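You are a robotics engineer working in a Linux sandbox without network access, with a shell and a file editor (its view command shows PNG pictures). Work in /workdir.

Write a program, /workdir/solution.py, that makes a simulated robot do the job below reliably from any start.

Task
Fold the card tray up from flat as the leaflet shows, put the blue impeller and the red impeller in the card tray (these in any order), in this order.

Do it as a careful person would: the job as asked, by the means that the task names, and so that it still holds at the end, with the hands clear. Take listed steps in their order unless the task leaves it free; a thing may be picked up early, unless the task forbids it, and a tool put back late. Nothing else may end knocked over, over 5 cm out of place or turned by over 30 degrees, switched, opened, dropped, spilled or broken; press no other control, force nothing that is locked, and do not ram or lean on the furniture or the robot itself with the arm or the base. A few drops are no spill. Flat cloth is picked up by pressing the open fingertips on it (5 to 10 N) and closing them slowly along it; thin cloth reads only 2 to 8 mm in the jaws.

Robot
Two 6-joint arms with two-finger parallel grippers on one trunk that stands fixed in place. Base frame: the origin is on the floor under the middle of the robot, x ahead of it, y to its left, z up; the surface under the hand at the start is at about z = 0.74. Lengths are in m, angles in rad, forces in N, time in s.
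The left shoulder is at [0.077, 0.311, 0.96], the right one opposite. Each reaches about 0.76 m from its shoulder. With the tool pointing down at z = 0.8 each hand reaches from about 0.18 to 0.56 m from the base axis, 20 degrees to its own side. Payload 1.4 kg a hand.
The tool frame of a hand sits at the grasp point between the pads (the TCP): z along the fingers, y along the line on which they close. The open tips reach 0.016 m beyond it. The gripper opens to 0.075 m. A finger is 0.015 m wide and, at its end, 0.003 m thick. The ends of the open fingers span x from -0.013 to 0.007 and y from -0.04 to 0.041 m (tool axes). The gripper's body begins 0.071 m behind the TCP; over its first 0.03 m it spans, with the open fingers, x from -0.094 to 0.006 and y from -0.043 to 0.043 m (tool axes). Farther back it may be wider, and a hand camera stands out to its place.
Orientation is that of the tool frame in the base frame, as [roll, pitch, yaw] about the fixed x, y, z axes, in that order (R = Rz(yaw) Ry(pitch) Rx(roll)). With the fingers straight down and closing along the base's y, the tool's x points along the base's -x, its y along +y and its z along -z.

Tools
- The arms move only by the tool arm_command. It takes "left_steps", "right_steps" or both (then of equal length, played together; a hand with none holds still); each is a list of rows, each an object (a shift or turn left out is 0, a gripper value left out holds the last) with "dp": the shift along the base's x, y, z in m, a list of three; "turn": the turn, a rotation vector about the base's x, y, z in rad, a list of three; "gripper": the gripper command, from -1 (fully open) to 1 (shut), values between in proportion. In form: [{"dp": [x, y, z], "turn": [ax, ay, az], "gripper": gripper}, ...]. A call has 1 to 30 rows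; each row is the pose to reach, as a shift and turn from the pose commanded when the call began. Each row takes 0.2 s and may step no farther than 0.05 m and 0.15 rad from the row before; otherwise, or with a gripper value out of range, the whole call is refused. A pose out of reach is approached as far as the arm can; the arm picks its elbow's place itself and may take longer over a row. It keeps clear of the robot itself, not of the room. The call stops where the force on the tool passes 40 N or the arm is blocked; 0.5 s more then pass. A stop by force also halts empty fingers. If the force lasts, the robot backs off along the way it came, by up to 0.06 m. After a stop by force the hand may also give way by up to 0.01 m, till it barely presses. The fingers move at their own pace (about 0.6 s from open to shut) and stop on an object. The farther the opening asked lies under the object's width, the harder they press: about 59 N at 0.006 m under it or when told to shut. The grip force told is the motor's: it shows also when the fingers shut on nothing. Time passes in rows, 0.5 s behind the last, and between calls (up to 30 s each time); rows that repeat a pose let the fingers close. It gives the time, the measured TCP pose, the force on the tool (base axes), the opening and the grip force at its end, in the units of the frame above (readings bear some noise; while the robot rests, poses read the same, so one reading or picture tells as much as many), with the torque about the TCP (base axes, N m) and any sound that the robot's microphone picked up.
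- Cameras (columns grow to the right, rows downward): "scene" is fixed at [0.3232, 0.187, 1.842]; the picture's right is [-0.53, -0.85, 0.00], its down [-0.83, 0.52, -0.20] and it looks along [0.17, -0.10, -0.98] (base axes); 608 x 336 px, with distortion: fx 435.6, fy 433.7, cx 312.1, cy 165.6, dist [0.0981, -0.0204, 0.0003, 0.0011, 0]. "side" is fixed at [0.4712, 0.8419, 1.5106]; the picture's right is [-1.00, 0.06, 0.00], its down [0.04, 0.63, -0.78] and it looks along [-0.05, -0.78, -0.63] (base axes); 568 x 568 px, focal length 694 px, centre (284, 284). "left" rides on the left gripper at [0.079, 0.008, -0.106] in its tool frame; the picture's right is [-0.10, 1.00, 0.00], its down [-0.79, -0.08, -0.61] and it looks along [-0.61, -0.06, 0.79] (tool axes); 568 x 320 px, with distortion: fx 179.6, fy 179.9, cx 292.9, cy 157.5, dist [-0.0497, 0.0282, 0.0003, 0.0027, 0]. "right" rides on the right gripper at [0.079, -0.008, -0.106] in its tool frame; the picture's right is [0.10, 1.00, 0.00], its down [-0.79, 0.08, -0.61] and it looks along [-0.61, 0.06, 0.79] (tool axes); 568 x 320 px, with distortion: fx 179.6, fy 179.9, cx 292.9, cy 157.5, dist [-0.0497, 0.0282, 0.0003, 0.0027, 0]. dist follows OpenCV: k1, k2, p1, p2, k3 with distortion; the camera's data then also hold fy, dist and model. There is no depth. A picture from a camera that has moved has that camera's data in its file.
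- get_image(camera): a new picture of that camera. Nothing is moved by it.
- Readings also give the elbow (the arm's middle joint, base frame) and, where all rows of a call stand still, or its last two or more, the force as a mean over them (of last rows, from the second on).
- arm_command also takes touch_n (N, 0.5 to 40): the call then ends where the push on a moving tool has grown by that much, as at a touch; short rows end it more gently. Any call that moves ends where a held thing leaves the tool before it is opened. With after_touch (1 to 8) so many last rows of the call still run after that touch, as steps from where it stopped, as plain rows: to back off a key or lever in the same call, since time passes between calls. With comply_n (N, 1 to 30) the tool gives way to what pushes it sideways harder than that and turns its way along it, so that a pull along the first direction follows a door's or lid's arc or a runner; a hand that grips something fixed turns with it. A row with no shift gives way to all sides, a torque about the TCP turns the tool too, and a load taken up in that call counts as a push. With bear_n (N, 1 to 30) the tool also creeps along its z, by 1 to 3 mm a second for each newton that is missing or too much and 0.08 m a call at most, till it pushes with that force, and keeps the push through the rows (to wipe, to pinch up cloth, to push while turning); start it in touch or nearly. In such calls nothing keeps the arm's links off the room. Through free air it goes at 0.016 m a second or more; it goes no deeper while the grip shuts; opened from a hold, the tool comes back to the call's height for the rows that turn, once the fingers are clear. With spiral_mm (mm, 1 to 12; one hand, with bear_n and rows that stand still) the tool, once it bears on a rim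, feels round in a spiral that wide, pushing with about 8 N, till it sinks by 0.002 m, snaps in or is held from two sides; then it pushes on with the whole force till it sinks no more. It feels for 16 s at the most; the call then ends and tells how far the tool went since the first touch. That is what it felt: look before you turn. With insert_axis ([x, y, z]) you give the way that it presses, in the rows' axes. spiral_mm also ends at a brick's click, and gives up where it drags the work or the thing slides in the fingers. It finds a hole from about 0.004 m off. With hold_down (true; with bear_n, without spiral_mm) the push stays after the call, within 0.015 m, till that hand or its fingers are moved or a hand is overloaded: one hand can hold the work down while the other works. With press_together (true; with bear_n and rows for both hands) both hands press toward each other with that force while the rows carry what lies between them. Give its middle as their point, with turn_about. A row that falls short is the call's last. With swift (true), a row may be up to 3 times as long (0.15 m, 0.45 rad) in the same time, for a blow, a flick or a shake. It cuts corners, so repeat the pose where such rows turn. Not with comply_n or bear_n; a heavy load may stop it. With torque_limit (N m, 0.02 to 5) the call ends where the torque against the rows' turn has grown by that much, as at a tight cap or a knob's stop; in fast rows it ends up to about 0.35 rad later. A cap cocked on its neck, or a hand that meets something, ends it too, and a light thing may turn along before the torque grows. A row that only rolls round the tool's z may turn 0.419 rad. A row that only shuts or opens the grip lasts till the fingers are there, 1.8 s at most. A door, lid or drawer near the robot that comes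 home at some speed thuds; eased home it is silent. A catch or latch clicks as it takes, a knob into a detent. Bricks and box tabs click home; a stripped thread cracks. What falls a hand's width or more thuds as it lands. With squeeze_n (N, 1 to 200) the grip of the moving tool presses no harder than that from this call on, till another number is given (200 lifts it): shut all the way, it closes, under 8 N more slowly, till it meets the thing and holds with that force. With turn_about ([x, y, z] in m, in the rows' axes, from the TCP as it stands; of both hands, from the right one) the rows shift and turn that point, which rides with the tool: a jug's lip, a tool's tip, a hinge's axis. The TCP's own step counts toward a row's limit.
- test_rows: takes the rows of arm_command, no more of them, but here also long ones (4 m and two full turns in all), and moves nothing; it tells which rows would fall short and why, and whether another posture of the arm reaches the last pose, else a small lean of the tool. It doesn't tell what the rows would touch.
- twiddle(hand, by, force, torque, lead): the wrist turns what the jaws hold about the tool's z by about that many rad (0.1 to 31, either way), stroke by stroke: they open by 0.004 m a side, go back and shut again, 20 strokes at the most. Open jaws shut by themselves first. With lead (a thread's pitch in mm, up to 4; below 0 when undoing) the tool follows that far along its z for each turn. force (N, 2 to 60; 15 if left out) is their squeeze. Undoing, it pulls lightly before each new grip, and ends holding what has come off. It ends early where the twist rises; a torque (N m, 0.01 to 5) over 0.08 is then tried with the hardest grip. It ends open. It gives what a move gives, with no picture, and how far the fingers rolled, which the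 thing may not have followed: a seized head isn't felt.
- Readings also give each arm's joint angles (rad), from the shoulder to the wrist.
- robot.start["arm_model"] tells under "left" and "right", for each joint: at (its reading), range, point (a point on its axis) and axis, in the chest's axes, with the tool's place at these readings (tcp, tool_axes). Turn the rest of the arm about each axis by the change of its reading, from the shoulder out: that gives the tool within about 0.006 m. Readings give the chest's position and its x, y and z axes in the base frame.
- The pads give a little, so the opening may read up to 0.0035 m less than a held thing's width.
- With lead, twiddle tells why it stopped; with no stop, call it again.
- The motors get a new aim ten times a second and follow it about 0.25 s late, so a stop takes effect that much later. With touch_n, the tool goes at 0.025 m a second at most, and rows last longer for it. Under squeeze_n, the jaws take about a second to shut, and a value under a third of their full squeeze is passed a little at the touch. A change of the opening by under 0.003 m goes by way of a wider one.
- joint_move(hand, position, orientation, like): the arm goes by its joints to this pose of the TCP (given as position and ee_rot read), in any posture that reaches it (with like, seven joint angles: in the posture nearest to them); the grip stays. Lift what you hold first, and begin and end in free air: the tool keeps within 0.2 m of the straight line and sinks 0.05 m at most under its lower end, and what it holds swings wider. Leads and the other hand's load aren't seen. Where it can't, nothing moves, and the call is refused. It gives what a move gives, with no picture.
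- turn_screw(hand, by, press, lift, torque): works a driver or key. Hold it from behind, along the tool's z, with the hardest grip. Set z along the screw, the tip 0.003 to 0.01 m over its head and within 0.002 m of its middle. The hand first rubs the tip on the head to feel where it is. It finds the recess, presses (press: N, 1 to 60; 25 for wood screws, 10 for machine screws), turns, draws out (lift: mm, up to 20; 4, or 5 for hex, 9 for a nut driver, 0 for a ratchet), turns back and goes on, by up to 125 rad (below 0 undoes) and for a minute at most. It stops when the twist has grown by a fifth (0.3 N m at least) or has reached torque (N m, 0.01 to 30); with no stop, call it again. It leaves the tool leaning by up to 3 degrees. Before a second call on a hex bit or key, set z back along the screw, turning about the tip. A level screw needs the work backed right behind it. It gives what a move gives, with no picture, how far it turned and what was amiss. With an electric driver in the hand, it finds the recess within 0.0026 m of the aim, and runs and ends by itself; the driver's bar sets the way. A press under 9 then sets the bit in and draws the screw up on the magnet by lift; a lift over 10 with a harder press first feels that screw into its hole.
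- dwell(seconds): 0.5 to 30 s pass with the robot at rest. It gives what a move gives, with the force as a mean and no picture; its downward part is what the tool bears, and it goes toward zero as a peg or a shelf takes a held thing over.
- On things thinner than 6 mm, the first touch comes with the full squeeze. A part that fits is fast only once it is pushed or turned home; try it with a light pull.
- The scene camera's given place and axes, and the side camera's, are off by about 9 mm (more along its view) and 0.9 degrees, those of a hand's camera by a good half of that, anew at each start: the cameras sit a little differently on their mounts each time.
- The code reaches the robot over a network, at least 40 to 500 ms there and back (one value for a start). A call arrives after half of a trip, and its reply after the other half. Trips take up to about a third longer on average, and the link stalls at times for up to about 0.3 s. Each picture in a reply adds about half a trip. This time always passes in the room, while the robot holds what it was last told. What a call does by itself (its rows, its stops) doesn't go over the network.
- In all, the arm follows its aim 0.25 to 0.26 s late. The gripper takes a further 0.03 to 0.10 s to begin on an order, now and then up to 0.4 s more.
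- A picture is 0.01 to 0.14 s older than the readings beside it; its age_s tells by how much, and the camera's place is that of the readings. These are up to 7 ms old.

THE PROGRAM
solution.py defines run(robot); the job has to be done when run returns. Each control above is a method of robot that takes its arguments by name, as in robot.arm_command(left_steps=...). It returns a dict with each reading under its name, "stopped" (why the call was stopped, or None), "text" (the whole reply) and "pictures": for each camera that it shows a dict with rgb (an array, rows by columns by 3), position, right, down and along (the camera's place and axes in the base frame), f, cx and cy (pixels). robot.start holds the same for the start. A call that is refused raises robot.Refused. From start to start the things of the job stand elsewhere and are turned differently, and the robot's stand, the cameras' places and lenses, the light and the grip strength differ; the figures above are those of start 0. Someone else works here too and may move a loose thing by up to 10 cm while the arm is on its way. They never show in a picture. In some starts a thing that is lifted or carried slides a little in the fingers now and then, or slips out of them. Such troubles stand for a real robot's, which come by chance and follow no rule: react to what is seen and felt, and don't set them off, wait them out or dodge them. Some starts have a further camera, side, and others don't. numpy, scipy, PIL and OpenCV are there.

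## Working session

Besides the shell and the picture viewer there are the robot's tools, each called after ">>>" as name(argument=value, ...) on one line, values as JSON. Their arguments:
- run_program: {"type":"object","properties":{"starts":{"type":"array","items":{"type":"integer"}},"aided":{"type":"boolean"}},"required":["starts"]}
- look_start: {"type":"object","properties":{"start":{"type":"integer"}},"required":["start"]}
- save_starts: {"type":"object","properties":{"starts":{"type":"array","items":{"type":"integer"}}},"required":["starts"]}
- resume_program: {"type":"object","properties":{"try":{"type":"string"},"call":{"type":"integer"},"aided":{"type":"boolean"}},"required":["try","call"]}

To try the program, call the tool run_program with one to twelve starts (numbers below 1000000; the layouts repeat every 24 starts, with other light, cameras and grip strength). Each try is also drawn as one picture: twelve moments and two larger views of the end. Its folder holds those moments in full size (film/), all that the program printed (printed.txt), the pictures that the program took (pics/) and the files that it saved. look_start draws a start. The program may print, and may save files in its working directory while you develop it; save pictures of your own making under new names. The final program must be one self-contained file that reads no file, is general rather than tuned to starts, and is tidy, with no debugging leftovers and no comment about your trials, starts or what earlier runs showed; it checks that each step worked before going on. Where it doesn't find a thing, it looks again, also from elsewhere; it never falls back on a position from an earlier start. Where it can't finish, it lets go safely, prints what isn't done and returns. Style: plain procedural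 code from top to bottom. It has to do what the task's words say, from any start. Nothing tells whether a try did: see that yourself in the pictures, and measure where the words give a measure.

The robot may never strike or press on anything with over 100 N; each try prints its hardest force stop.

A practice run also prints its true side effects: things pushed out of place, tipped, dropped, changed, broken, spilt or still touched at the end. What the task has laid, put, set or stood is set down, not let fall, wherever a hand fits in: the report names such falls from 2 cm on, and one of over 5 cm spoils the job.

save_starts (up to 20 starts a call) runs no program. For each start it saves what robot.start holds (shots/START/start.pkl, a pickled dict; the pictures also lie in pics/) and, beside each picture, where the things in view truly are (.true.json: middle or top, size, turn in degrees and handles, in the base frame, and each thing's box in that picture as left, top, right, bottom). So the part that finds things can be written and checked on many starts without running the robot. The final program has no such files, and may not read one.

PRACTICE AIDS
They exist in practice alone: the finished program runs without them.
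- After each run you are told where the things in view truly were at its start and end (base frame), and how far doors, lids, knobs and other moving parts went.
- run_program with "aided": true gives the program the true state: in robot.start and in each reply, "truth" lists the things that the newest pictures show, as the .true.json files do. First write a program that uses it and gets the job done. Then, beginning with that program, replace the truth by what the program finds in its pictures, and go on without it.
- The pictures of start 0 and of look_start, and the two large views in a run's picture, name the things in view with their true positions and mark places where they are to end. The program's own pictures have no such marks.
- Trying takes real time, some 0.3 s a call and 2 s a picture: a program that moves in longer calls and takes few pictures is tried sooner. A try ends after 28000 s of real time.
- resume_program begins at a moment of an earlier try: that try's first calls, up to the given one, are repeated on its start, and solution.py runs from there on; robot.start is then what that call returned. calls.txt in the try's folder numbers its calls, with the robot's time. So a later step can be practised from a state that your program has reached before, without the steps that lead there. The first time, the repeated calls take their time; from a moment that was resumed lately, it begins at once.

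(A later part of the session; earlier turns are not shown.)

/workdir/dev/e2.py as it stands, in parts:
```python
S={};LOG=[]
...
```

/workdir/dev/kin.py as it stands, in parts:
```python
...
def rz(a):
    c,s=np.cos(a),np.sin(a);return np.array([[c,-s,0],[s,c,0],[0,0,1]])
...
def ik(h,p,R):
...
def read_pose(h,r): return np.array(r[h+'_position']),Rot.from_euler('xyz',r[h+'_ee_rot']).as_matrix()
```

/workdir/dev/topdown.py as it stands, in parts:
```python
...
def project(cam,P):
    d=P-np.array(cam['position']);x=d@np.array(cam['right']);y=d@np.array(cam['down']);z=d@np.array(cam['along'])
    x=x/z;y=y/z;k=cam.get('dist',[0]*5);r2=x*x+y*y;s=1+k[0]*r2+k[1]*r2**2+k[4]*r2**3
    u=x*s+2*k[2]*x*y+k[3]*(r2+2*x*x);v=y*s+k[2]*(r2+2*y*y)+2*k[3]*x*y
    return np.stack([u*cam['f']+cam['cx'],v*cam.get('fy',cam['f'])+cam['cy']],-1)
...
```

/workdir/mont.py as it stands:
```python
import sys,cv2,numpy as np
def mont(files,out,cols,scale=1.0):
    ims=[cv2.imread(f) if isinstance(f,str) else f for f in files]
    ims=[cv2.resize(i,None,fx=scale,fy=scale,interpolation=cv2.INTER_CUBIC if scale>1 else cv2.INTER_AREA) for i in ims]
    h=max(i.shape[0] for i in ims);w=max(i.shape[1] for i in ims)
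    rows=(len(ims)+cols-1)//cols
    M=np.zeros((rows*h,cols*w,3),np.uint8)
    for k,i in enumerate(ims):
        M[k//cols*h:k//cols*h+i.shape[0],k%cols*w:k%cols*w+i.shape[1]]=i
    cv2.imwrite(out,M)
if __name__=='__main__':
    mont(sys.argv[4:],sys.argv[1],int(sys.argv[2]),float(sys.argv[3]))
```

```bash
cd /workdir; cat runs/004_start16/printed.txt; python3 -c "import matplotlib" ; cd dev; python3 - <<'E'
from kin import *
L=pickle.load(open('../runs/004_start16/log.pkl','rb'))
prev=None
for r in L:
    if 'cmd' not in r: continue
    if prev is not None and len(r['hands'])==1:
        h=r['hands'][0]
        q=ik(h,*read_pose(h,r));q0=ik(h,*read_pose(h,prev))
        if h=='left':print(h[0],r['n'],'dcmd',np.round((r['cmd'][h]-prev['cmd'][h])*1000).astype(int),'moved',np.round((q-q0)*1000).astype(int),'err',np.round((q-r['cmd'][h])*1000).astype(int),r[h+'_ft_force'], round(r['clock']-prev['clock'],1))
    prev=r
E
```

```text
l 10 dcmd [ -765   408   335 -1329  -370  -147] moved [ -763   379   327 -1308  -368  -138] err [  3 -13 -16  20   8   8] [-0.2, 1.3, 1.1] 2.7
l 3 dcmd [-11  12   7   6   1  11] moved [-9 12 13 -9 -3  1] err [  5 -12 -10   5   5  -2] [0.2, 0.1, 1.5] 1.4
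l 2 dcmd [  7 -21   5  -5  -6 -27] moved [  3  -1   4  -2  -2 -19] err [  0   9 -11   8   9   6] [1.3, -0.9, -1.0] 1.1
l 10 dcmd [-419  336 -619  230  907 1403] moved [-413  311 -594  209  881 1385] err [  6 -17  14 -12 -17 -13] [-2.6, 4.0, 0.3] 2.6
l 2 dcmd [ -3  -8   4   4  42 -22] moved [-7  5 -9 13 47 -4] err [  3  -4   1  -4 -12   5] [-0.7, 1.8, 0.8] 1.7
l 2 dcmd [ 44  21   9 -15 -75  26] moved [ 37  13   3  -7 -59   8] err [ -4 -12  -5   4   5 -12] [-0.6, 0.2, 0.2] 1.2
l 7 dcmd [ 214  -28   -8   88 -565 -951] moved [ 215   -2    5   72 -565 -932] err [ -3  14   9 -12   6   7] [1.1, -1.8, -0.6] 2.1
l 2 dcmd [  1 -10  12  18   6 -16] moved [  1  -5  -4  28   0 -16] err [-3 20 -7 -1  0  8] [0.3, -0.7, -0.2] 1.6
l 2 dcmd [-11  28 -33   0  -7  -9] moved [ -6   1 -13  -2   1  -8] err [ 2 -7 13 -4  7  8] [-1.7, 1.6, -0.2] 1.1
l 8 dcmd [-244 -590  773 -216  -89 -765] moved [-239 -575  753 -202  -91 -766] err [ 6  8 -7 11  5  8] [2.5, -1.4, -0.6] 2.2
l 3 dcmd [  5  15 -33   5  24  -6] moved [  1   2 -18  -2  10  -9] err [ 3 -6  8  4 -9  5] [-0.8, 1.7, -0.9] 1.7
l 1 dcmd [ 10 -10  51 -12 -54   4] moved [  2   0  38 -12 -37   1] err [-6  4 -5  4  9  3] [1.7, -1.6, 0.4] 1.1
l 15 dcmd [ 456  370 -240   60 -416 1613] moved [ 457  355 -225   55 -417 1601] err [ -5 -11  10  -2   8 -10] [-2.3, 0.9, 0.4] 3.6
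l 2 dcmd [-13   0   9   9  18   5] moved [-5  3 -2 12  2 11] err [ 3 -8 -1  1 -8 -4] [-1.6, 0.4, 1.1] 1.3
l 2 dcmd [  8  21 -54 -12 -17 -34] moved [  1  21 -47  -8  -1 -17] err [-4 -9  6  4  8 13] [-1.7, 0.1, 0.6] 1.2
l 7 dcmd [ -95 -172  -43  124  314 -791] moved [ -88 -146  -39  110  302 -793] err [  3  18   9 -10  -4  12] [0.3, 0.0, -1.3] 2.1
l 3 dcmd [-18 -30  35  -2 -14   3] moved [-19 -32  16   1  -2  -5] err [  1  16 -10  -6   8   4] [1.9, -0.7, -0.2] 1.9
l 1 dcmd [ 35  31 -35 -12  23 -24] moved [ 24   3 -19   5  12 -25] err [-10 -12   5  10  -4   3] [-2.4, 2.0, 0.4] 1.0
l 11 dcmd [ -128   388  -604   490   110 -1370] moved [ -116   387  -602   477   111 -1365] err [  2 -12   7  -2  -3   7] [-2.9, 2.1, -0.3] 2.9
l 3 dcmd [-25  12 -17 -10  -7  11] moved [-23  11 -15  -2   0   0] err [  4 -14   9   6   4  -4] [-2.3, 1.3, 0.4] 1.8
l 2 dcmd [ 31 -15   0   4 -12 -11] moved [ 23   0 -14   8 -11  -6] err [-3  1 -5 11  5  0] [-0.6, 0.0, -0.3] 1.0
l 6 dcmd [-401  300 -415  153  538 1026] moved [-394  293 -412  143  525 1018] err [ 3 -5 -2  1 -8 -8] [-4.1, 3.9, -0.4] 1.9
l 2 dcmd [ -5   9   6 -23  17 -12] moved [ -5   3  -3 -14  14   0] err [  3 -10 -11  10 -11   4] [-1.4, 0.7, 0.7] 1.7
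l 1 dcmd [-13 -16  27   0 -13 -31] moved [-10  -1  13   1  -2 -28] err [  6   5 -25  12   0   7] [1.2, -2.2, 0.1] 1.0
l 3 dcmd [ 116  -55  109   26  114 -364] moved [ 108  -47  138    6  103 -368] err [ -2  13   4  -8 -11   3] [3.5, -3.8, -0.9] 1.4
l 3 dcmd [ 39   4 -12  -3  -1   2] moved [36 -4  3  1  2 -3] err [-5  4 19 -5 -8 -2] [-2.5, 1.4, 0.2] 1.6
l 3 dcmd [-36 -38  28  -9 -22  11] moved [-27 -25   5  -1  -4   6] err [ 4 17 -4  4 10 -6] [4.2, -4.4, -0.6] 1.4
l 18 dcmd [ 232   38   82 -628 -737 1958] moved [ 223    7   84 -634 -740 1956] err [ -4 -13  -2  -1   8  -8] [1.4, -1.6, 1.6] 4.2
l 1 dcmd [-23 -16   2 -31   3  -9] moved [ -8   0  -1 -12  -2   0] err [11  2 -5 18  2  1] [-1.2, -0.4, -0.3] 1.3
l 3 dcmd [ 42 -39  -1  -1  19  13] moved [ 30 -22   3 -17   8   5] err [-1 19 -1  2 -9 -6] [3.2, -1.9, -1.0] 1.6
l 5 dcmd [ 264 -337  409  413  -64 -522] moved [ 260 -356  423  391  -45 -509] err [ -6   0  13 -20  10   7] [0.0, -1.1, 0.1] 1.7
l 3 dcmd [  0 -25  37 -19  -6  10] moved [  2 -14  25   3  -7  -4] err [-3 11  0  2  9 -7] [1.7, 0.1, -1.3] 1.7
l 3 dcmd [ -4  14 -40  -4  -3 -14] moved [ -2   0 -35  -4  -5  -2] err [-1 -3  5  3  7  6] [-0.1, -0.2, -1.0] 1.4
l 18 dcmd [ -449   416  -789   540   -11 -2048] moved [ -446   403  -780   533   -17 -2045] err [  3 -16  13  -5   1   9] [-4.4, 4.2, -0.1] 4.3
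l 1 dcmd [-11 -25  10 -23 -15   7] moved [-11  -3   2 -11 -11   0] err [3 6 5 7 5 2] [-0.2, 0.2, -0.8] 1.4
l 1 dcmd [  3 -15  -2  28 -13   8] moved [ 0 -7 -4 10 -9  0] err [  1  15   3 -11   9  -6] [1.7, -1.7, 0.3] 0.9
l 5 dcmd [  29 -160  625 -517  583  333] moved [  23 -158  602 -485  564  329] err [ -5  17 -19  20 -10 -10] [2.3, -3.3, -1.1] 1.6
l 3 dcmd [ -1   5 -15  14  -9 -17] moved [ 1 -4  9 -7  1 -1] err [-3  8  5  0  0  7] [-0.4, 0.9, -0.4] 1.9
l 3 dcmd [ 10  -9  -2  -1 -26  -3] moved [  7   0  -9  11 -16  -1] err [-7 18 -2 11 10  9] [-0.6, 0.2, -1.5] 1.6
l 10 dcmd [ 273 -205  196  344 -541  775] moved [ 277 -212  195  325 -546  758] err [-2 11 -3 -8  5 -9] [2.0, -0.8, -0.9] 2.7
l 2 dcmd [ 17  -1 -36  13  17  -9] moved [ 15  -1 -26  19   7   0] err [-5 11  7 -2 -6  0] [0.2, 0.3, -0.5] 1.6
l 2 dcmd [ -8 -17  44  -9 -31 -19] moved [ -2 -20  37  -6 -19 -13] err [1 9 0 1 6 6] [2.5, -1.5, -0.7] 1.3
l 14 dcmd [-109   63  -76 -323  436 1850] moved [-106   46  -73 -310  423 1838] err [ 4 -9  3 14 -8 -6] [-2.7, 2.4, 0.7] 3.4
l 2 dcmd [ 17 -10 -14   3  -6  29] moved [ 6 -2 -5 -6  1 24] err [ -7  -2  12   6  -1 -10] [-1.3, 0.5, -0.8] 1.3
l 3 dcmd [-11  29   8  26  -7 -45] moved [ -6  12   0   9  -3 -27] err [ -1 -18   4 -11   3   8] [-1.6, 1.6, 2.2] 1.2
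l 9 dcmd [  241   -47   285   -43  -514 -1386] moved [  241   -13   263   -19  -510 -1393] err [ -1  16 -17  12   6   0] [2.8, -1.4, -1.0] 2.6
l 1 dcmd [-13 -18  -8  -4 -21 -18] moved [ -5 -18   6  -9 -20 -17] err [ 6 16 -4  8  8  1] [1.9, 0.3, -0.9] 1.1
l 3 dcmd [ 2 37 30  5 30 -8] moved [-1  3 32 -3 17 -7] err [  2 -18  -2   0  -6   3] [0.5, 0.7, 1.3] 1.2
l 6 dcmd [ -438   477 -1110   309   516   -35] moved [ -441   470 -1082   296   511   -33] err [ -1 -24  26 -13 -10   5] [-4.7, 4.7, -0.1] 2.1
l 3 dcmd [ 12 -26 -10   4  12   1] moved [  8   0 -10   7  13  -3] err [ -5   2  26 -10 -10   1] [-2.3, 1.6, -0.9] 1.4
l 2 dcmd [-23  44  10 -38   5   7] moved [ -7  13  -7 -29   3   0] err [ 11 -29   9  -1 -11  -5] [-0.5, 0.4, 0.1] 1.5
l 9 dcmd [ -133 -1034  1679  -932   233  -981] moved [-146 -988 1650 -911  238 -960] err [ -2  17 -19  20  -5  16] [1.9, -1.4, -0.7] 2.4
l 1 dcmd [ 20 -15  -1   1  24  14] moved [  5 -16   3   2  28   5] err [-17  16 -15  21  -1   6] [0.8, -1.2, -0.3] 1.3
l 3 dcmd [-11  30  44 -34 -35  12] moved [  0   2  48 -41 -24   5] err [ -6 -12 -11  14   9  -1] [-0.5, 0.3, 0.9] 1.4
l 7 dcmd [   86   976 -1617   952  -110   672] moved [   86   969 -1595   934  -115   664] err [ -5 -19  12  -3   5  -9] [-3.9, 3.4, 0.4] 2.1
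l 3 dcmd [ 23  12 -15  14  15  -2] moved [23 10 -5  6  4  1] err [ -4 -21  22 -11  -6  -6] [-4.0, 2.6, -0.4] 1.4
l 3 dcmd [-27 -45  19  -9 -33  17] moved [-16   0 -18  14 -22  16] err [  6  24 -14  11   5  -8] [-3.6, 4.6, -1.2] 1.3
l 8 dcmd [ 273 -413  903 -840 -572  521] moved [ 263 -421  904 -840 -570  523] err [ -4  16 -13  11   7  -5] [2.5, -2.3, -1.1] 2.2
l 3 dcmd [  8  24 -20 -46  15 -24] moved [  8   1  -1 -40   2 -16] err [-4 -6  6 17 -7  3] [-0.9, 1.1, 0.1] 1.5
l 2 dcmd [-31  -3  37  31   3  26] moved [-21   0  11  16   3  17] err [  6  -3 -21   3  -6  -6] [1.6, -0.1, -0.6] 1.1
l 6 dcmd [-106  199 -532  826  316 -373] moved [-110  185 -498  818  313 -359] err [  3 -18  13  -5  -9   7] [-4.2, 3.7, 0.7] 1.8
l 1 dcmd [-12   6   8  30 -10  35] moved [-12  14  -7  31  -2  19] err [  3 -10  -2  -4   0  -9] [-0.7, 0.5, -0.6] 1.3
l 2 dcmd [  8 -19   3 -29 -12 -57] moved [  3  -1  -1 -13  -4 -40] err [-2  9 -6 12  8  9] [1.3, 0.3, -0.2] 1.2
l 9 dcmd [   31   170  -186    89   517 -1081] moved [   24   147  -178    85   497 -1078] err [ -9 -14   2   9 -12  11] [-1.9, 1.6, 0.1] 2.4
l 3 dcmd [ 1 18 43 18 -6  1] moved [ 6 17 29 10  2 -9] err [ -5 -15 -12   0  -4   2] [1.2, -1.6, -0.4] 1.5
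l 3 dcmd [-17 -21 -39  18   7  26] moved [ -8   0 -32  27   2  17] err [ 4  6 -6  9 -8 -8] [-0.3, 0.2, -0.2] 1.7
l 14 dcmd [ 1055 -1015   740   287  -415   802] moved [ 1043 -1002   722   279  -401   805] err [ -9  19 -24   0   5  -5] [1.9, 1.0, 1.6] 3.4Traceback (most recent call last):
  File "<string>", line 1, in <module>
    import matplotlib
ModuleNotFoundError: No module named 'matplotlib'
```

```bash
cd /workdir; python3 mont.py v/a.png 3 1 $(ls runs/004_start16/pics/*left.png | sed -n 2,16p)
```

```text
(no output)
```

View /workdir/v/a.png

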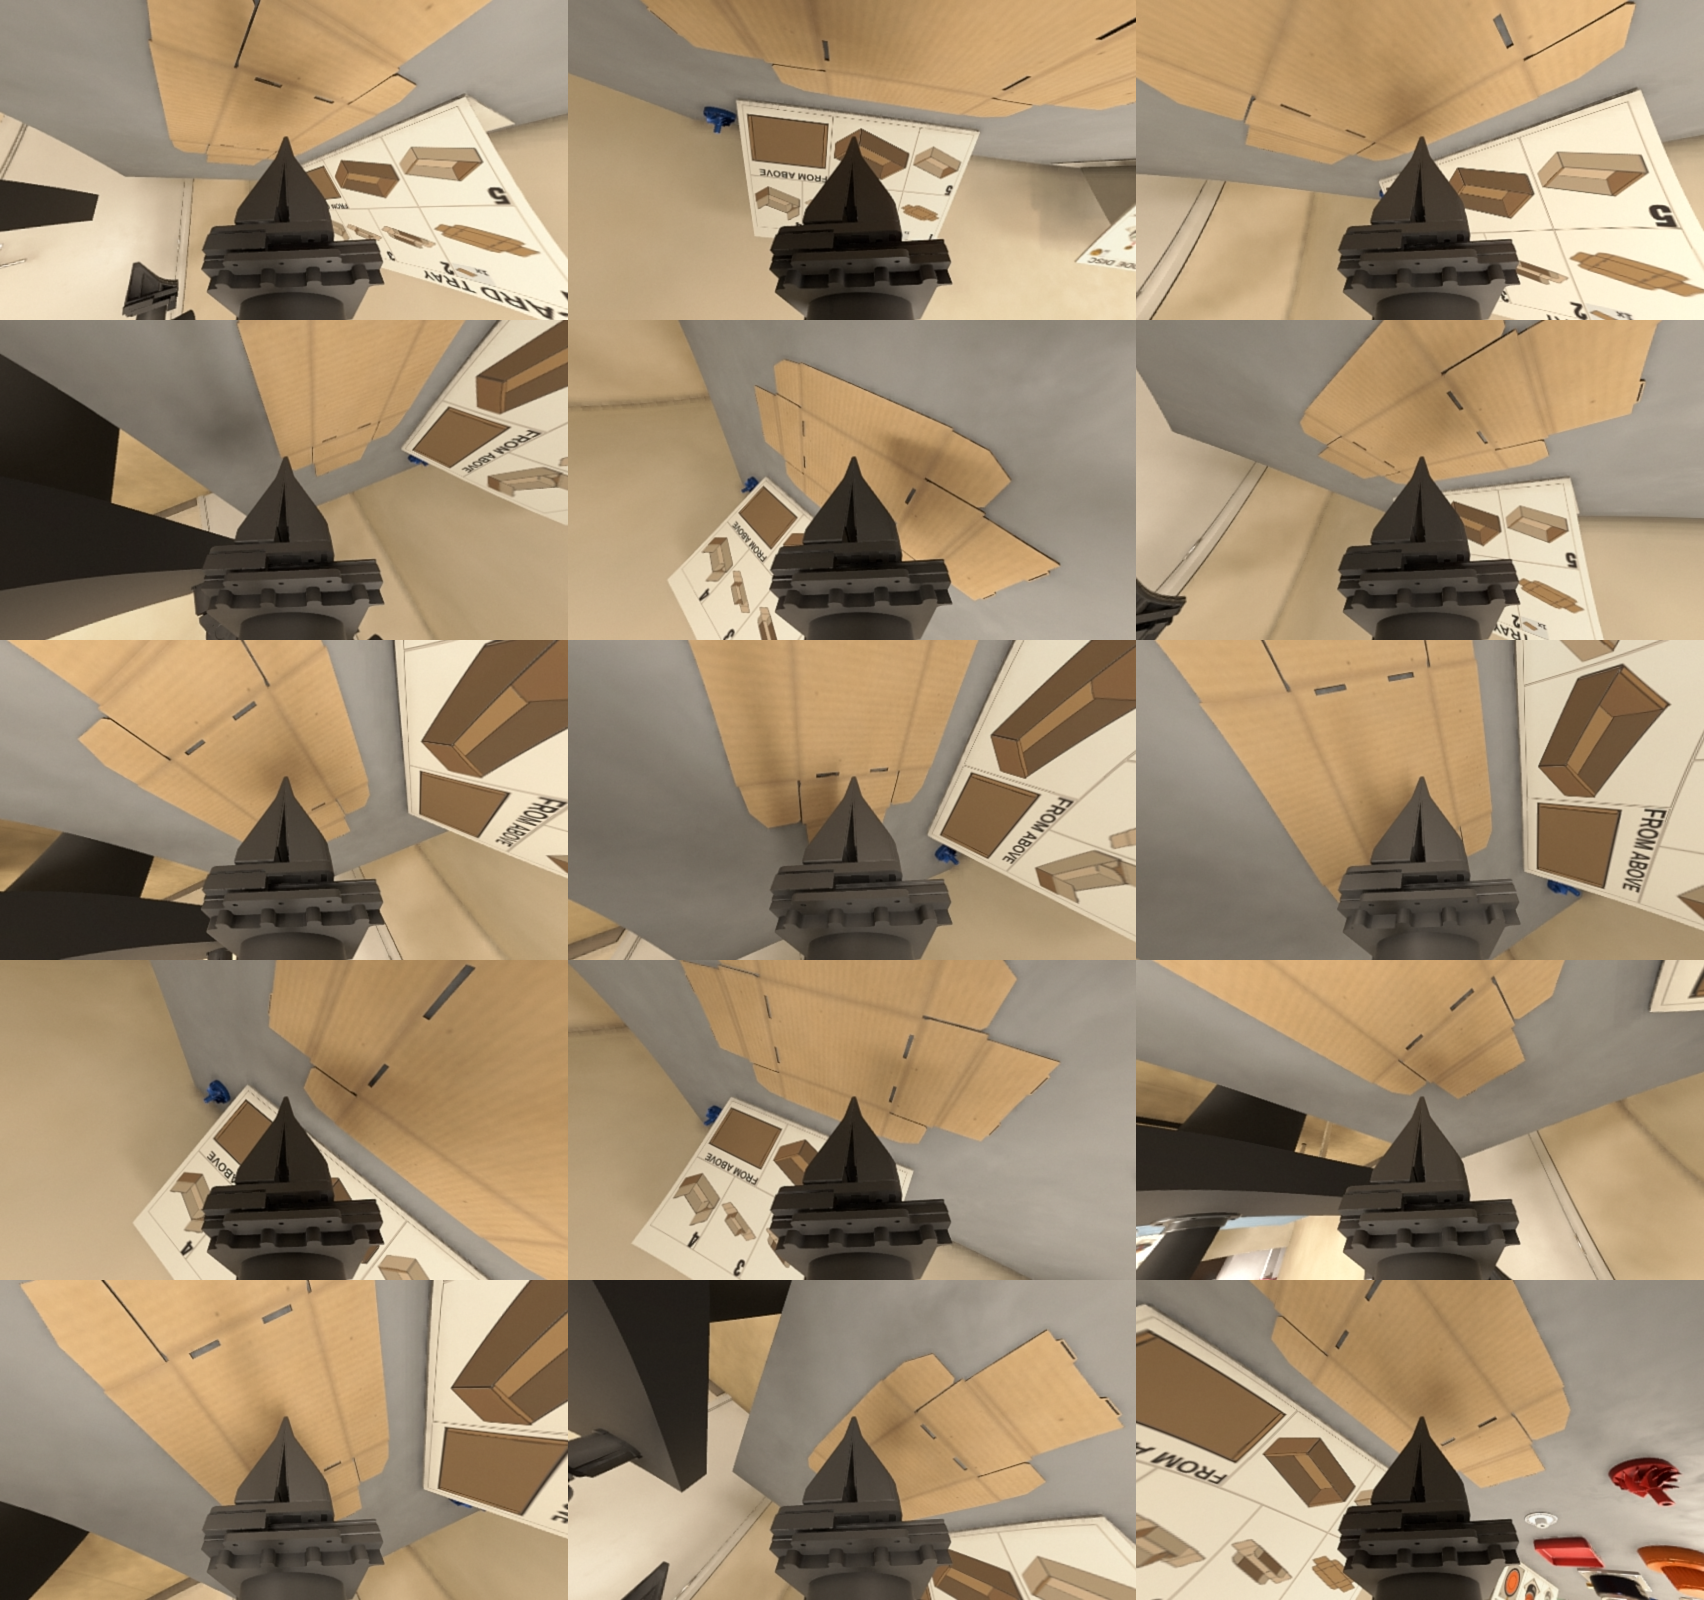

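```bash
cd /workdir; cat > dev/rect.py <<'E'
import pickle,json,numpy as np,cv2,sys
sys.path.insert(0,'.');sys.path.insert(0,'dev')
from mont import mont
from topdown import project
ims=[]
for s,c in((0,'side'),(9,'side')):
    st=pickle.load(open(f'shots/{s}/start.pkl','rb'));cam=st['pictures'][c]
    d={x['name']:x for x in json.load(open(f'shots/{s}/pics/000_{c}.true.json'))['things']}['card tray']
    y=np.radians(d['yaw']);U,V=np.meshgrid(np.arange(-0.25,0.25,0.0003),np.arange(0.14,-0.14,-0.0003))
    P=np.stack([d['centre'][0]+U*np.cos(y)-V*np.sin(y),d['centre'][1]+U*np.sin(y)+V*np.cos(y),0*U+0.743],-1)
    uv=project(cam,P).astype(np.float32)
    ims.append(cv2.remap(cam['rgb'][...,::-1].copy(),uv[...,0],uv[...,1],cv2.INTER_CUBIC))
mont(ims,'v/a.png',1)
E
python3 dev/rect.py; ls runs/004_start16/pics/*left.png | sed -n 15p;  python3 mont.py v/b.png 1 3 $(ls runs/004_start16/pics/*left.png | sed -n 15p)
```

```text
runs/004_start16/pics/067_left.png
```

View /workdir/v/a.png

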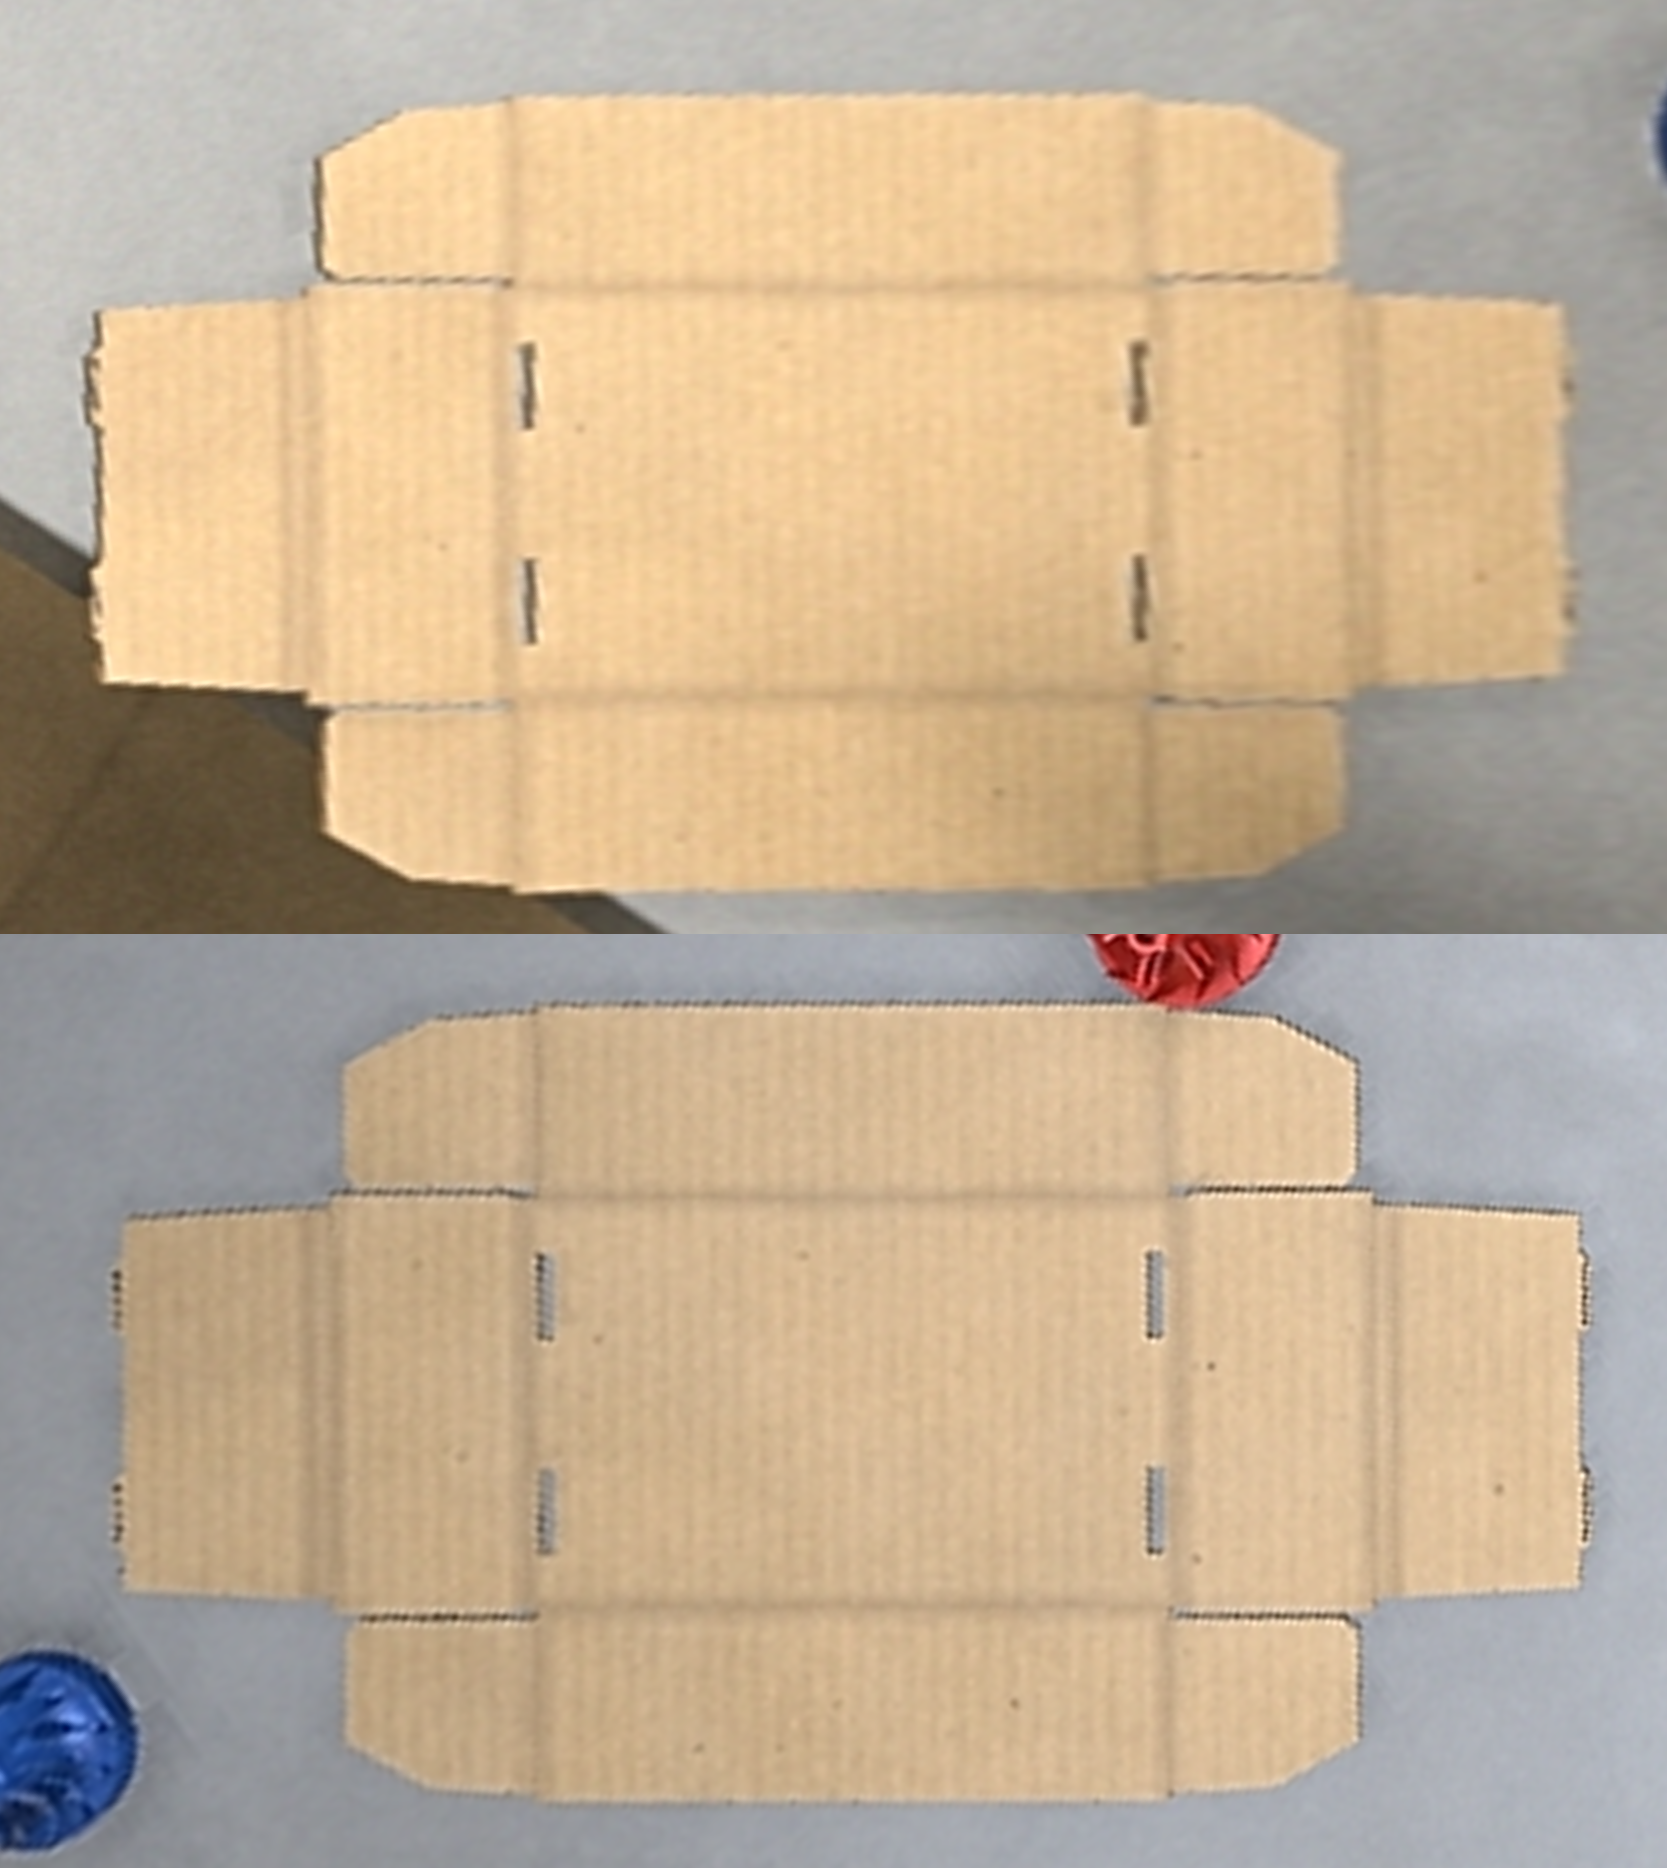

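View /workdir/v/b.png

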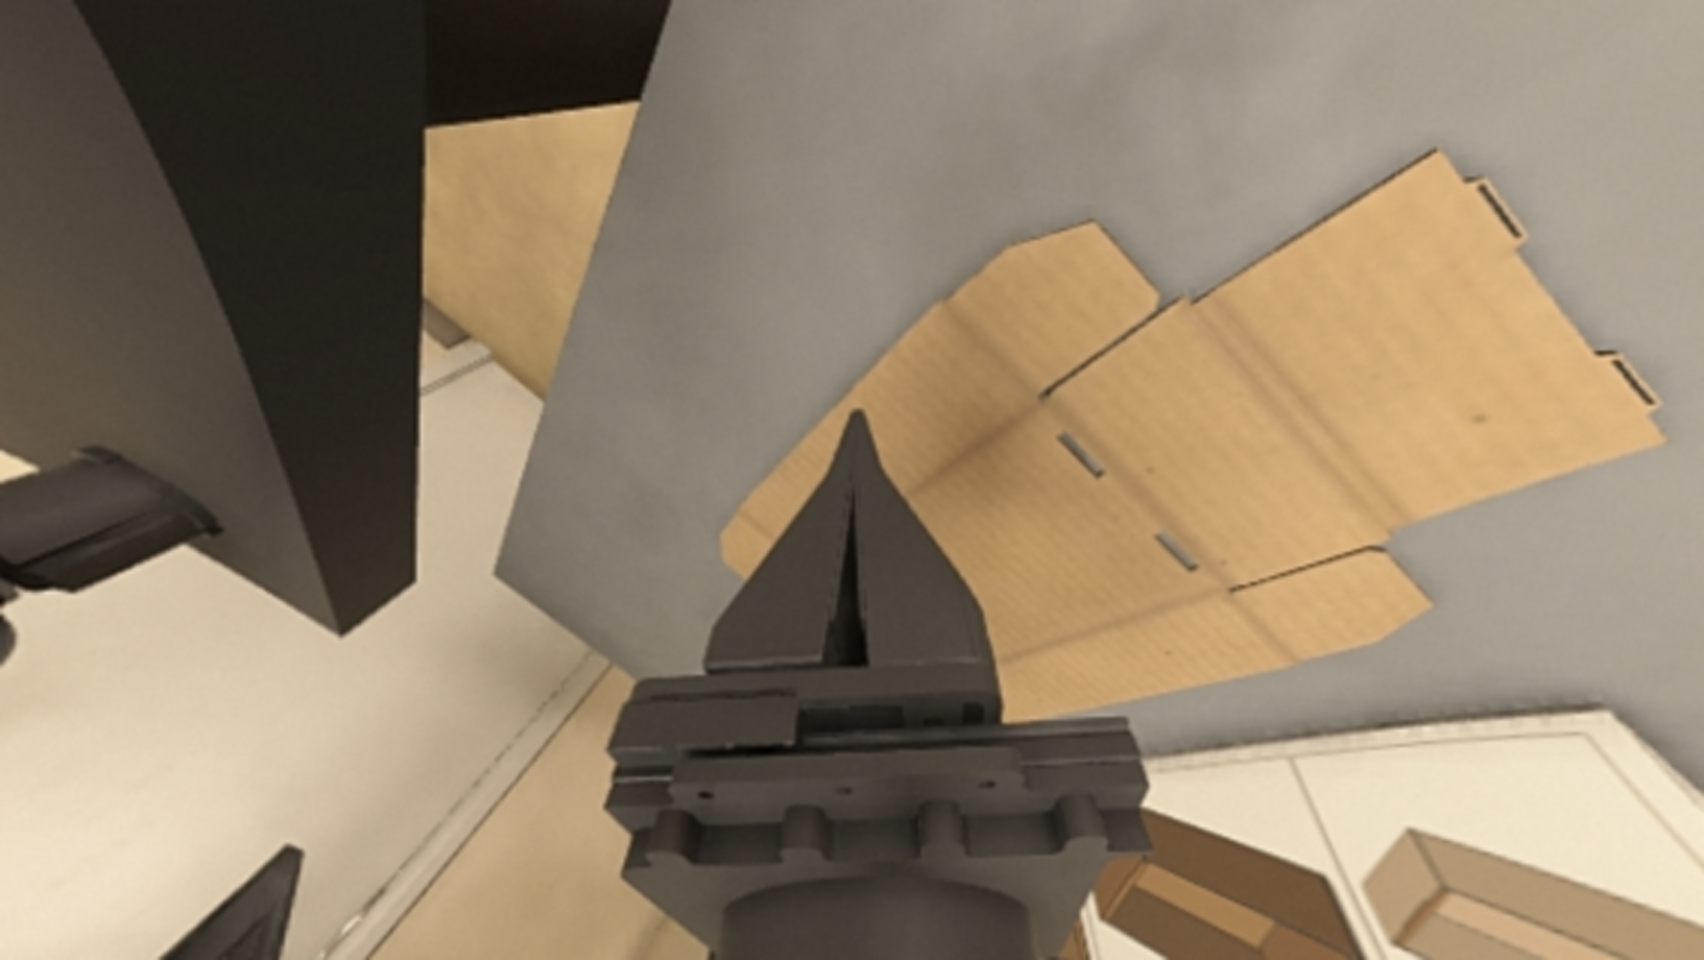

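```bash
cd /workdir; cat > dev/vis0.py <<'E'
from kin import *
from scipy.ndimage import map_coordinates
def camof(p):
    return dict(p=np.array(p['position'],float),R=Rot.from_matrix(np.array([p['right'],p['down'],p['along']]).T).as_matrix(),
        f=np.array([p['f'],p.get('fy',p['f'])]),c=np.array([p['cx'],p['cy']]),k=np.array(p.get('dist',[0]*5),float),rgb=p['rgb'])
def project(cam,P):
    d=(P-cam['p'])@cam['R'];z=np.maximum(d[...,2],1e-3);x=d[...,0]/z;y=d[...,1]/z;k=cam['k']
    r2=np.minimum(x*x+y*y,4);s=1+k[0]*r2+k[1]*r2**2+k[4]*r2**3
    return np.stack([x*s+2*k[2]*x*y+k[3]*(r2+2*x*x),y*s+k[2]*(r2+2*y*y)+2*k[3]*x*y],-1)*cam['f']+cam['c']
Q=np.array([[0,119.5],[94.9,119.5],[94.9,117.7],[127.5,115.2],[152.5,101],[152.5,66],[150,64],[150,62.7],[156.4,62.7],[156.4,59.3],[219,55.7],[219,43],[222.5,42],[222.5,22],[219,21],[219,0]])/1000
def outline(step=0.005):
    P=[];N=[];I=[]
    for su in(1,-1):
        for sv in(1,-1):
            for i,(a,b) in enumerate(zip(Q,Q[1:])):
                L=np.linalg.norm(b-a)
                if L<0.015 or i==12:continue
                n=int(L/step);t=(b-a)/L
                for k in range(n):
                    P.append((a+(b-a)*(k+1)/(n+1))*[su,sv]);N.append(np.array([-t[1],t[0]])*[su,sv]);I.append(i)
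    return np.array(P),np.array(N),np.array(I)
def chroma(rgb):
    f=cv2.GaussianBlur(rgb.astype(np.float32),(0,0),0.6)+4
    return (f[...,0]-f[...,2])/(f[...,0]+f[...,2]),f.mean(-1)
def moved(cam,x):
    return cam|{'p':cam['p']+x[:3],'R':Rot.from_rotvec(x[3:6]).as_matrix()@cam['R']}
def fit_cam(cam,card,mask=None,sig=(0.015,0.05),widths=(25,18,12,8,5,3,3)):
    C,G=chroma(cam['rgb']);P2,N2,I=outline();Rc=rz(card[2])
    P=np.c_[P2,0*I]@Rc.T+[card[0],card[1],0.743];N=np.c_[N2,0*I]@Rc.T
    facing=((cam['p']-P)*N).sum(1)>0;P[facing,2]=0.74
    T=np.cross(N,[0,0,1]);x=np.zeros(6);H,W=C.shape
    for w in widths:
        c=moved(cam,x);uv=project(c,P);t=project(c,P+T*1e-3)-uv;t/=np.linalg.norm(t,axis=1)[:,None]+1e-9
        n=np.c_[t[:,1],-t[:,0]];n*=np.sign(((project(c,P+N*1e-3)-uv)*n).sum(1))[:,None]
        ok=(uv[:,0]>3)&(uv[:,0]<W-4)&(uv[:,1]>3)&(uv[:,1]<H-4)&((P-c['p'])@c['R'][:,2]>0.03)
        s=np.arange(-w-2,w+2.1,0.5);S=uv[:,None]+n[:,None]*s[None,:,None]
        prof=sum(map_coordinates(C,[S[...,1]+o*t[:,1:2],S[...,0]+o*t[:,0:1]],order=1,mode='nearest') for o in(-1,0,1))/3
        g=prof[:,:-4]-prof[:,4:];ss=s[2:-2]
        if mask is not None:
            g=g*(1-map_coordinates(mask,[S[...,1],S[...,0]],order=0,mode='nearest')[:,2:-2])
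        k=np.clip(np.argmax(g*np.exp(-0.5*(ss/(1.2*w))**2),1),1,len(ss)-2);r=np.arange(len(k))
        a,b,cc=g[r,k-1],g[r,k],g[r,k+1];d=ss[k]+0.5*np.clip(0.5*(a-cc)/np.minimum(a-2*b+cc,-1e-6),-1,1)
        ok&=b>0.04;tgt=uv+n*d[:,None]
        for it in range(4):
            res=lambda x:((project(moved(cam,x),P[ok])-tgt[ok])*n[ok]).sum(1)
            e=res(x);J=np.stack([(res(x+1e-5*np.eye(6)[j])-e)/1e-5 for j in range(6)],1)
            wt=1/(1+(e/max(0.5,w/6))**2)/0.5**2/4
            pr=np.diag([1/sig[0]**2]*3+[1/sig[1]**2]*3);A=J.T@(J*wt[:,None])+pr
            x=x-np.linalg.solve(A,J.T@(wt*e)+pr@x)
    e=res(x)
    return x,np.linalg.inv(A),dict(uv=project(moved(cam,x),P),ok=ok,tgt=tgt,e=e,I=I[ok],facing=facing[ok],dist=np.linalg.norm(P-cam['p'],axis=1)[ok])
def hand_mask(shape):
    m=np.zeros(shape[:2],np.uint8)
    cv2.fillPoly(m,[np.array([[278,130],[294,130],[340,200],[395,230],[395,320],[190,320],[190,220],[228,205]])],1);return m
E
cat > dev/cal1.py <<'E'
from vis0 import *
import sys;sys.path.insert(0,'..')
from mont import mont
L=pickle.load(open(sys.argv[1]+'/log.pkl','rb'));out=[];ims=[]
for r in L:
    if 'img' not in r:continue
    d={x['name']:x for x in r['truth']['things']} if isinstance(r['truth'],dict) else {x['name']:x for x in r['truth']}
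    if 'card tray' in d: card=(d['card tray']['centre'][0],d['card tray']['centre'][1],np.radians(d['card tray']['yaw']+float(sys.argv[2])))
    h=r['img'];cam=camof(r['cam']);x,cov,o=fit_cam(cam,card,hand_mask(cam['rgb'].shape))
    p,R=read_pose(h,r['at']);c2=moved(cam,x);tip=c2['p']+Rot.from_rotvec(x[3:]).as_matrix()@(p-cam['p'])
    print(h[0],'tip',np.round((tip-p)*1000,1),'rot',np.round(np.degrees(x[3:]),2),'tool',np.round(np.degrees(R.T@x[3:]),2),'n',len(o['e']),'med',np.round(np.median(abs(o['e'])),2),'sd',np.round(np.sqrt(np.diag(cov))*1000,1))
    out.append(dict(h=h,q=ik(h,p,R),cam={k:v for k,v in cam.items() if k!='rgb'},x=x,cov=cov,o=o,card=card))
    im=cv2.resize(cam['rgb'][...,::-1],None,fx=1,fy=1)
    for u in o['uv'][o['ok']]:cv2.circle(im,tuple(np.round(u).astype(int)),1,(0,0,255),-1)
    ims.append(im)
pickle.dump(out,open(sys.argv[1]+'/fit.pkl','wb'));mont(ims[:15],'../v/a.png',3)
E
cd dev; python3 cal1.py ../runs/004_start16 0.4
```

```text
l tip [ 2.9 13.7 -1.7] rot [1.12 2.25 2.87] tool [-0.78  2.21 -3.01] n 146 med 0.1 sd [0.5 0.5 0.6 1.6 3.3 1.5]
l tip [-1.5 13.8 -4.6] rot [1.31 0.56 2.14] tool [-2.51 -0.07 -0.56] n 96 med 0.08 sd [ 2.   5.7  2.2  9.   6.1 15.5]
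l tip [-0.7 12.2 -2.2] rot [1.66 1.43 2.63] tool [-1.79  2.11 -2.02] n 102 med 0.07 sd [2.4 2.  0.6 4.4 5.1 6.7]
l tip [ 8.6 10.7 -2.4] rot [1.99 1.09 2.93] tool [ 0.04  2.79 -2.44] n 109 med 0.07 sd [1.4 3.4 2.7 5.5 8.2 3.4]
l tip [-1.2  9.6 -3.2] rot [2.39 2.62 2.2 ] tool [-2.78 -0.   -3.11] n 148 med 0.05 sd [0.4 0.7 0.7 1.8 3.  1.6]
l tip [ 1.4 13.5 -2. ] rot [1.69 1.93 2.92] tool [-1.85  1.84 -2.87] n 150 med 0.07 sd [0.5 0.8 0.9 2.3 3.2 2.1]
l tip [ 6.4 10.2  3. ] rot [1.72 1.36 2.58] tool [ 1.48  1.52 -2.64] n 121 med 0.08 sd [0.9 0.7 0.7 2.8 4.2 1.8]
l tip [ 5.7 11.2  2.8] rot [ 1.98 -0.78  2.34] tool [-1.31  2.53 -1.37] n 83 med 0.07 sd [1.6 2.1 1.2 5.5 7.  3.6]
l tip [4.6 7.5 5.4] rot [ 1.67 -0.65  1.82] tool [-0.12  2.32 -1.06] n 92 med 0.06 sd [ 8.7  3.3  1.9  3.8 33.2  1.8]
l tip [-2.7 12.8 -7.9] rot [1.99 2.34 1.98] tool [-2.95 -0.19 -2.16] n 77 med 0.07 sd [ 2.3  3.6  1.8  9.3 10.9 12.4]
l tip [-2.9  9.3 -1.2] rot [2.24 2.02 2.35] tool [-2.78  0.41 -2.58] n 119 med 0.09 sd [0.9 0.8 1.  2.3 4.8 1.3]
l tip [10.5 10.8 -0.9] rot [2.84 1.13 2.57] tool [ 1.6   1.82 -3.17] n 95 med 0.1 sd [3.2 2.2 0.8 6.8 9.9 7.5]
l tip [5.  8.  3.9] rot [1.82 0.18 2.  ] tool [ 0.83  2.16 -1.41] n 91 med 0.07 sd [ 2.6  1.3  0.3  3.5 10.1  2.5]
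l tip [ 6.8 10.6  2. ] rot [2.86 0.78 1.9 ] tool [-1.46  1.75 -2.69] n 122 med 0.09 sd [0.7 0.9 1.  3.8 4.  1.6]
l tip [-2.3  9.   0.2] rot [2.5  1.36 2.55] tool [-2.78 -1.64 -2.06] n 106 med 0.07 sd [1.3 1.6 0.8 4.1 5.2 2.7]
l tip [ 1.6 10.5  1.1] rot [2.79 1.84 2.04] tool [-2.12  1.29 -3.03] n 132 med 0.07 sd [0.6 0.6 0.9 1.9 4.2 1.7]
l tip [ 4.6 16.6  1.3] rot [2.21 0.83 2.6 ] tool [-1.74  2.2  -2.11] n 88 med 0.07 sd [ 3.1  3.1  1.5  5.6 12.1  7.6]
l tip [ 6.9 12.7  0.4] rot [1.11 0.34 2.18] tool [ 0.34  2.12 -1.23] n 110 med 0.1 sd [ 1.7  0.8  4.3  4.6 12.7  3.8]
l tip [ 4.1 12.7  3. ] rot [2.18 0.08 2.35] tool [-1.37  2.45 -1.56] n 88 med 0.06 sd [2.2 2.5 1.1 4.8 9.  4.2]
l tip [ 0.7 12.6 -6.6] rot [2.28 2.03 2.71] tool [-2.71  1.35 -2.74] n 97 med 0.07 sd [ 2.8  4.9  1.7  4.6 10.  11. ]
l tip [ 5.8 14.   3.2] rot [2.63 0.45 2.71] tool [-1.9   1.99 -2.63] n 115 med 0.06 sd [0.8 1.1 0.7 3.3 3.8 2.2]
l tip [4.9 3.7 7.5] rot [ 1.45 -0.41  1.72] tool [ 0.56  1.81 -1.29] n 124 med 0.07 sd [2.4 0.9 0.9 3.7 9.7 2.6]
r tip [-6.9 -6.4  3.6] rot [-1.18 -1.21 -3.13] tool [2.66 1.5  1.83] n 109 med 0.08 sd [2.  2.1 0.7 4.4 6.6 4.5]
r tip [-4.8  0.3  1.4] rot [-4.29 -0.11 -2.04] tool [ 3.69 -1.94  2.28] n 149 med 0.07 sd [0.7 1.3 0.7 3.1 3.2 1.9]
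r tip [-5.7 -1.   3.7] rot [-3.72 -0.16 -2.29] tool [ 3.74 -0.41  2.22] n 165 med 0.09 sd [0.6 0.7 0.8 2.2 3.  1.4]
r tip [-3.1 -1.1  0.9] rot [-3.17 -0.11 -3.16] tool [ 2.47 -2.87  2.39] n 149 med 0.07 sd [0.5 0.9 0.4 2.2 2.7 1.3]
r tip [-2.4 -7.9  7.7] rot [-0.98 -1.8  -3.03] tool [1.59 2.67 1.93] n 127 med 0.09 sd [1.7 1.2 2.3 3.9 9.1 2.7]
r tip [-7.8 -3.8  2.1] rot [-1.43 -0.46 -3.37] tool [3.01 0.9  1.94] n 151 med 0.07 sd [0.4 0.8 0.8 2.  2.7 1.8]
r tip [-4.8  5.   4.1] rot [-2.28 -1.13 -2.3 ] tool [ 1.05 -2.9   1.49] n 92 med 0.08 sd [ 3.   2.8  1.5  5.6 11.5  7.4]
r tip [-6.7 -3.8  1.5] rot [-3.41  0.49 -2.36] tool [3.29 1.19 2.29] n 165 med 0.09 sd [0.5 0.3 0.6 1.6 3.  1.1]
r tip [  5.3 -10.9   3.2] rot [-2.59 -0.46 -2.96] tool [-0.98  2.96  2.45] n 98 med 0.1 sd [1.5 1.5 1.4 5.8 4.1 2.8]
r tip [ 2.3 -9.5  6.4] rot [-2.77 -1.95 -2.26] tool [1.61 3.13 2.04] n 87 med 0.09 sd [ 3.3  2.8  1.9  8.3 11.6  3.9]
r tip [ 1.4 -8.5 -0.5] rot [-2.27  0.88 -3.  ] tool [-1.14  2.78  2.43] n 91 med 0.06 sd [ 3.9  4.2  0.7  7.3 12.1  6.4]
r tip [-3.9  2.5 -0.4] rot [-3.02  1.85 -2.79] tool [ 2.84 -2.21  2.72] n 125 med 0.08 sd [0.6 0.8 0.9 2.2 4.1 1.6]
r tip [ -3.2 -10.1   2.6] rot [-1.12 -0.3  -3.54] tool [1.99 2.15 2.31] n 152 med 0.08 sd [0.6 0.6 1.3 2.8 3.5 1.9]
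r tip [-4.8  2.9  1.9] rot [-2.96  0.32 -2.87] tool [ 2.39 -2.74  1.97] n 106 med 0.07 sd [1.6 1.7 2.3 3.4 9.2 4.1]
r tip [-7.5 -3.7  1.2] rot [-3.27  0.58 -3.29] tool [3.72 0.61 2.76] n 124 med 0.09 sd [1.3 1.4 1.2 4.7 3.5 3. ]
r tip [-9.2 -2.3  0.8] rot [-1.29 -0.72 -3.19] tool [ 2.89 -0.93  1.77] n 92 med 0.11 sd [1.4 4.  1.  7.6 6.5 9.8]
r tip [-7.2 -3.   3.4] rot [-0.47 -3.   -2.26] tool [ 2.99 -1.74  1.55] n 146 med 0.07 sd [0.5 2.6 1.9 3.1 4.5 5.6]
r tip [-6.7  0.5  0.6] rot [-2.58  0.77 -3.32] tool [ 3.35 -1.26  2.34] n 141 med 0.07 sd [0.4 0.7 0.8 1.8 2.6 1.9]
r tip [-2.4 -0.3  4.5] rot [-3.48 -1.7  -2.24] tool [ 3.16 -2.2   2.28] n 148 med 0.08 sd [0.4 1.  0.5 2.3 2.4 1.7]
r tip [-3.7 -3.1  6.4] rot [-1.88 -2.98 -2.27] tool [ 3.59 -0.77  2.03] n 141 med 0.06 sd [0.4 1.3 1.1 3.  3.5 2.8]
r tip [ 1.7 -1.9 13.2] rot [-1.6  -3.26 -1.63] tool [0.65 3.36 2.04] n 130 med 0.06 sd [1.9 1.6 0.3 4.  6.3 1.3]
r tip [ 1.1 -3.7 11.1] rot [-2.33 -2.14 -2.08] tool [-0.46  3.25  1.88] n 150 med 0.09 sd [1.7 1.  0.5 2.8 5.8 1.2]
```

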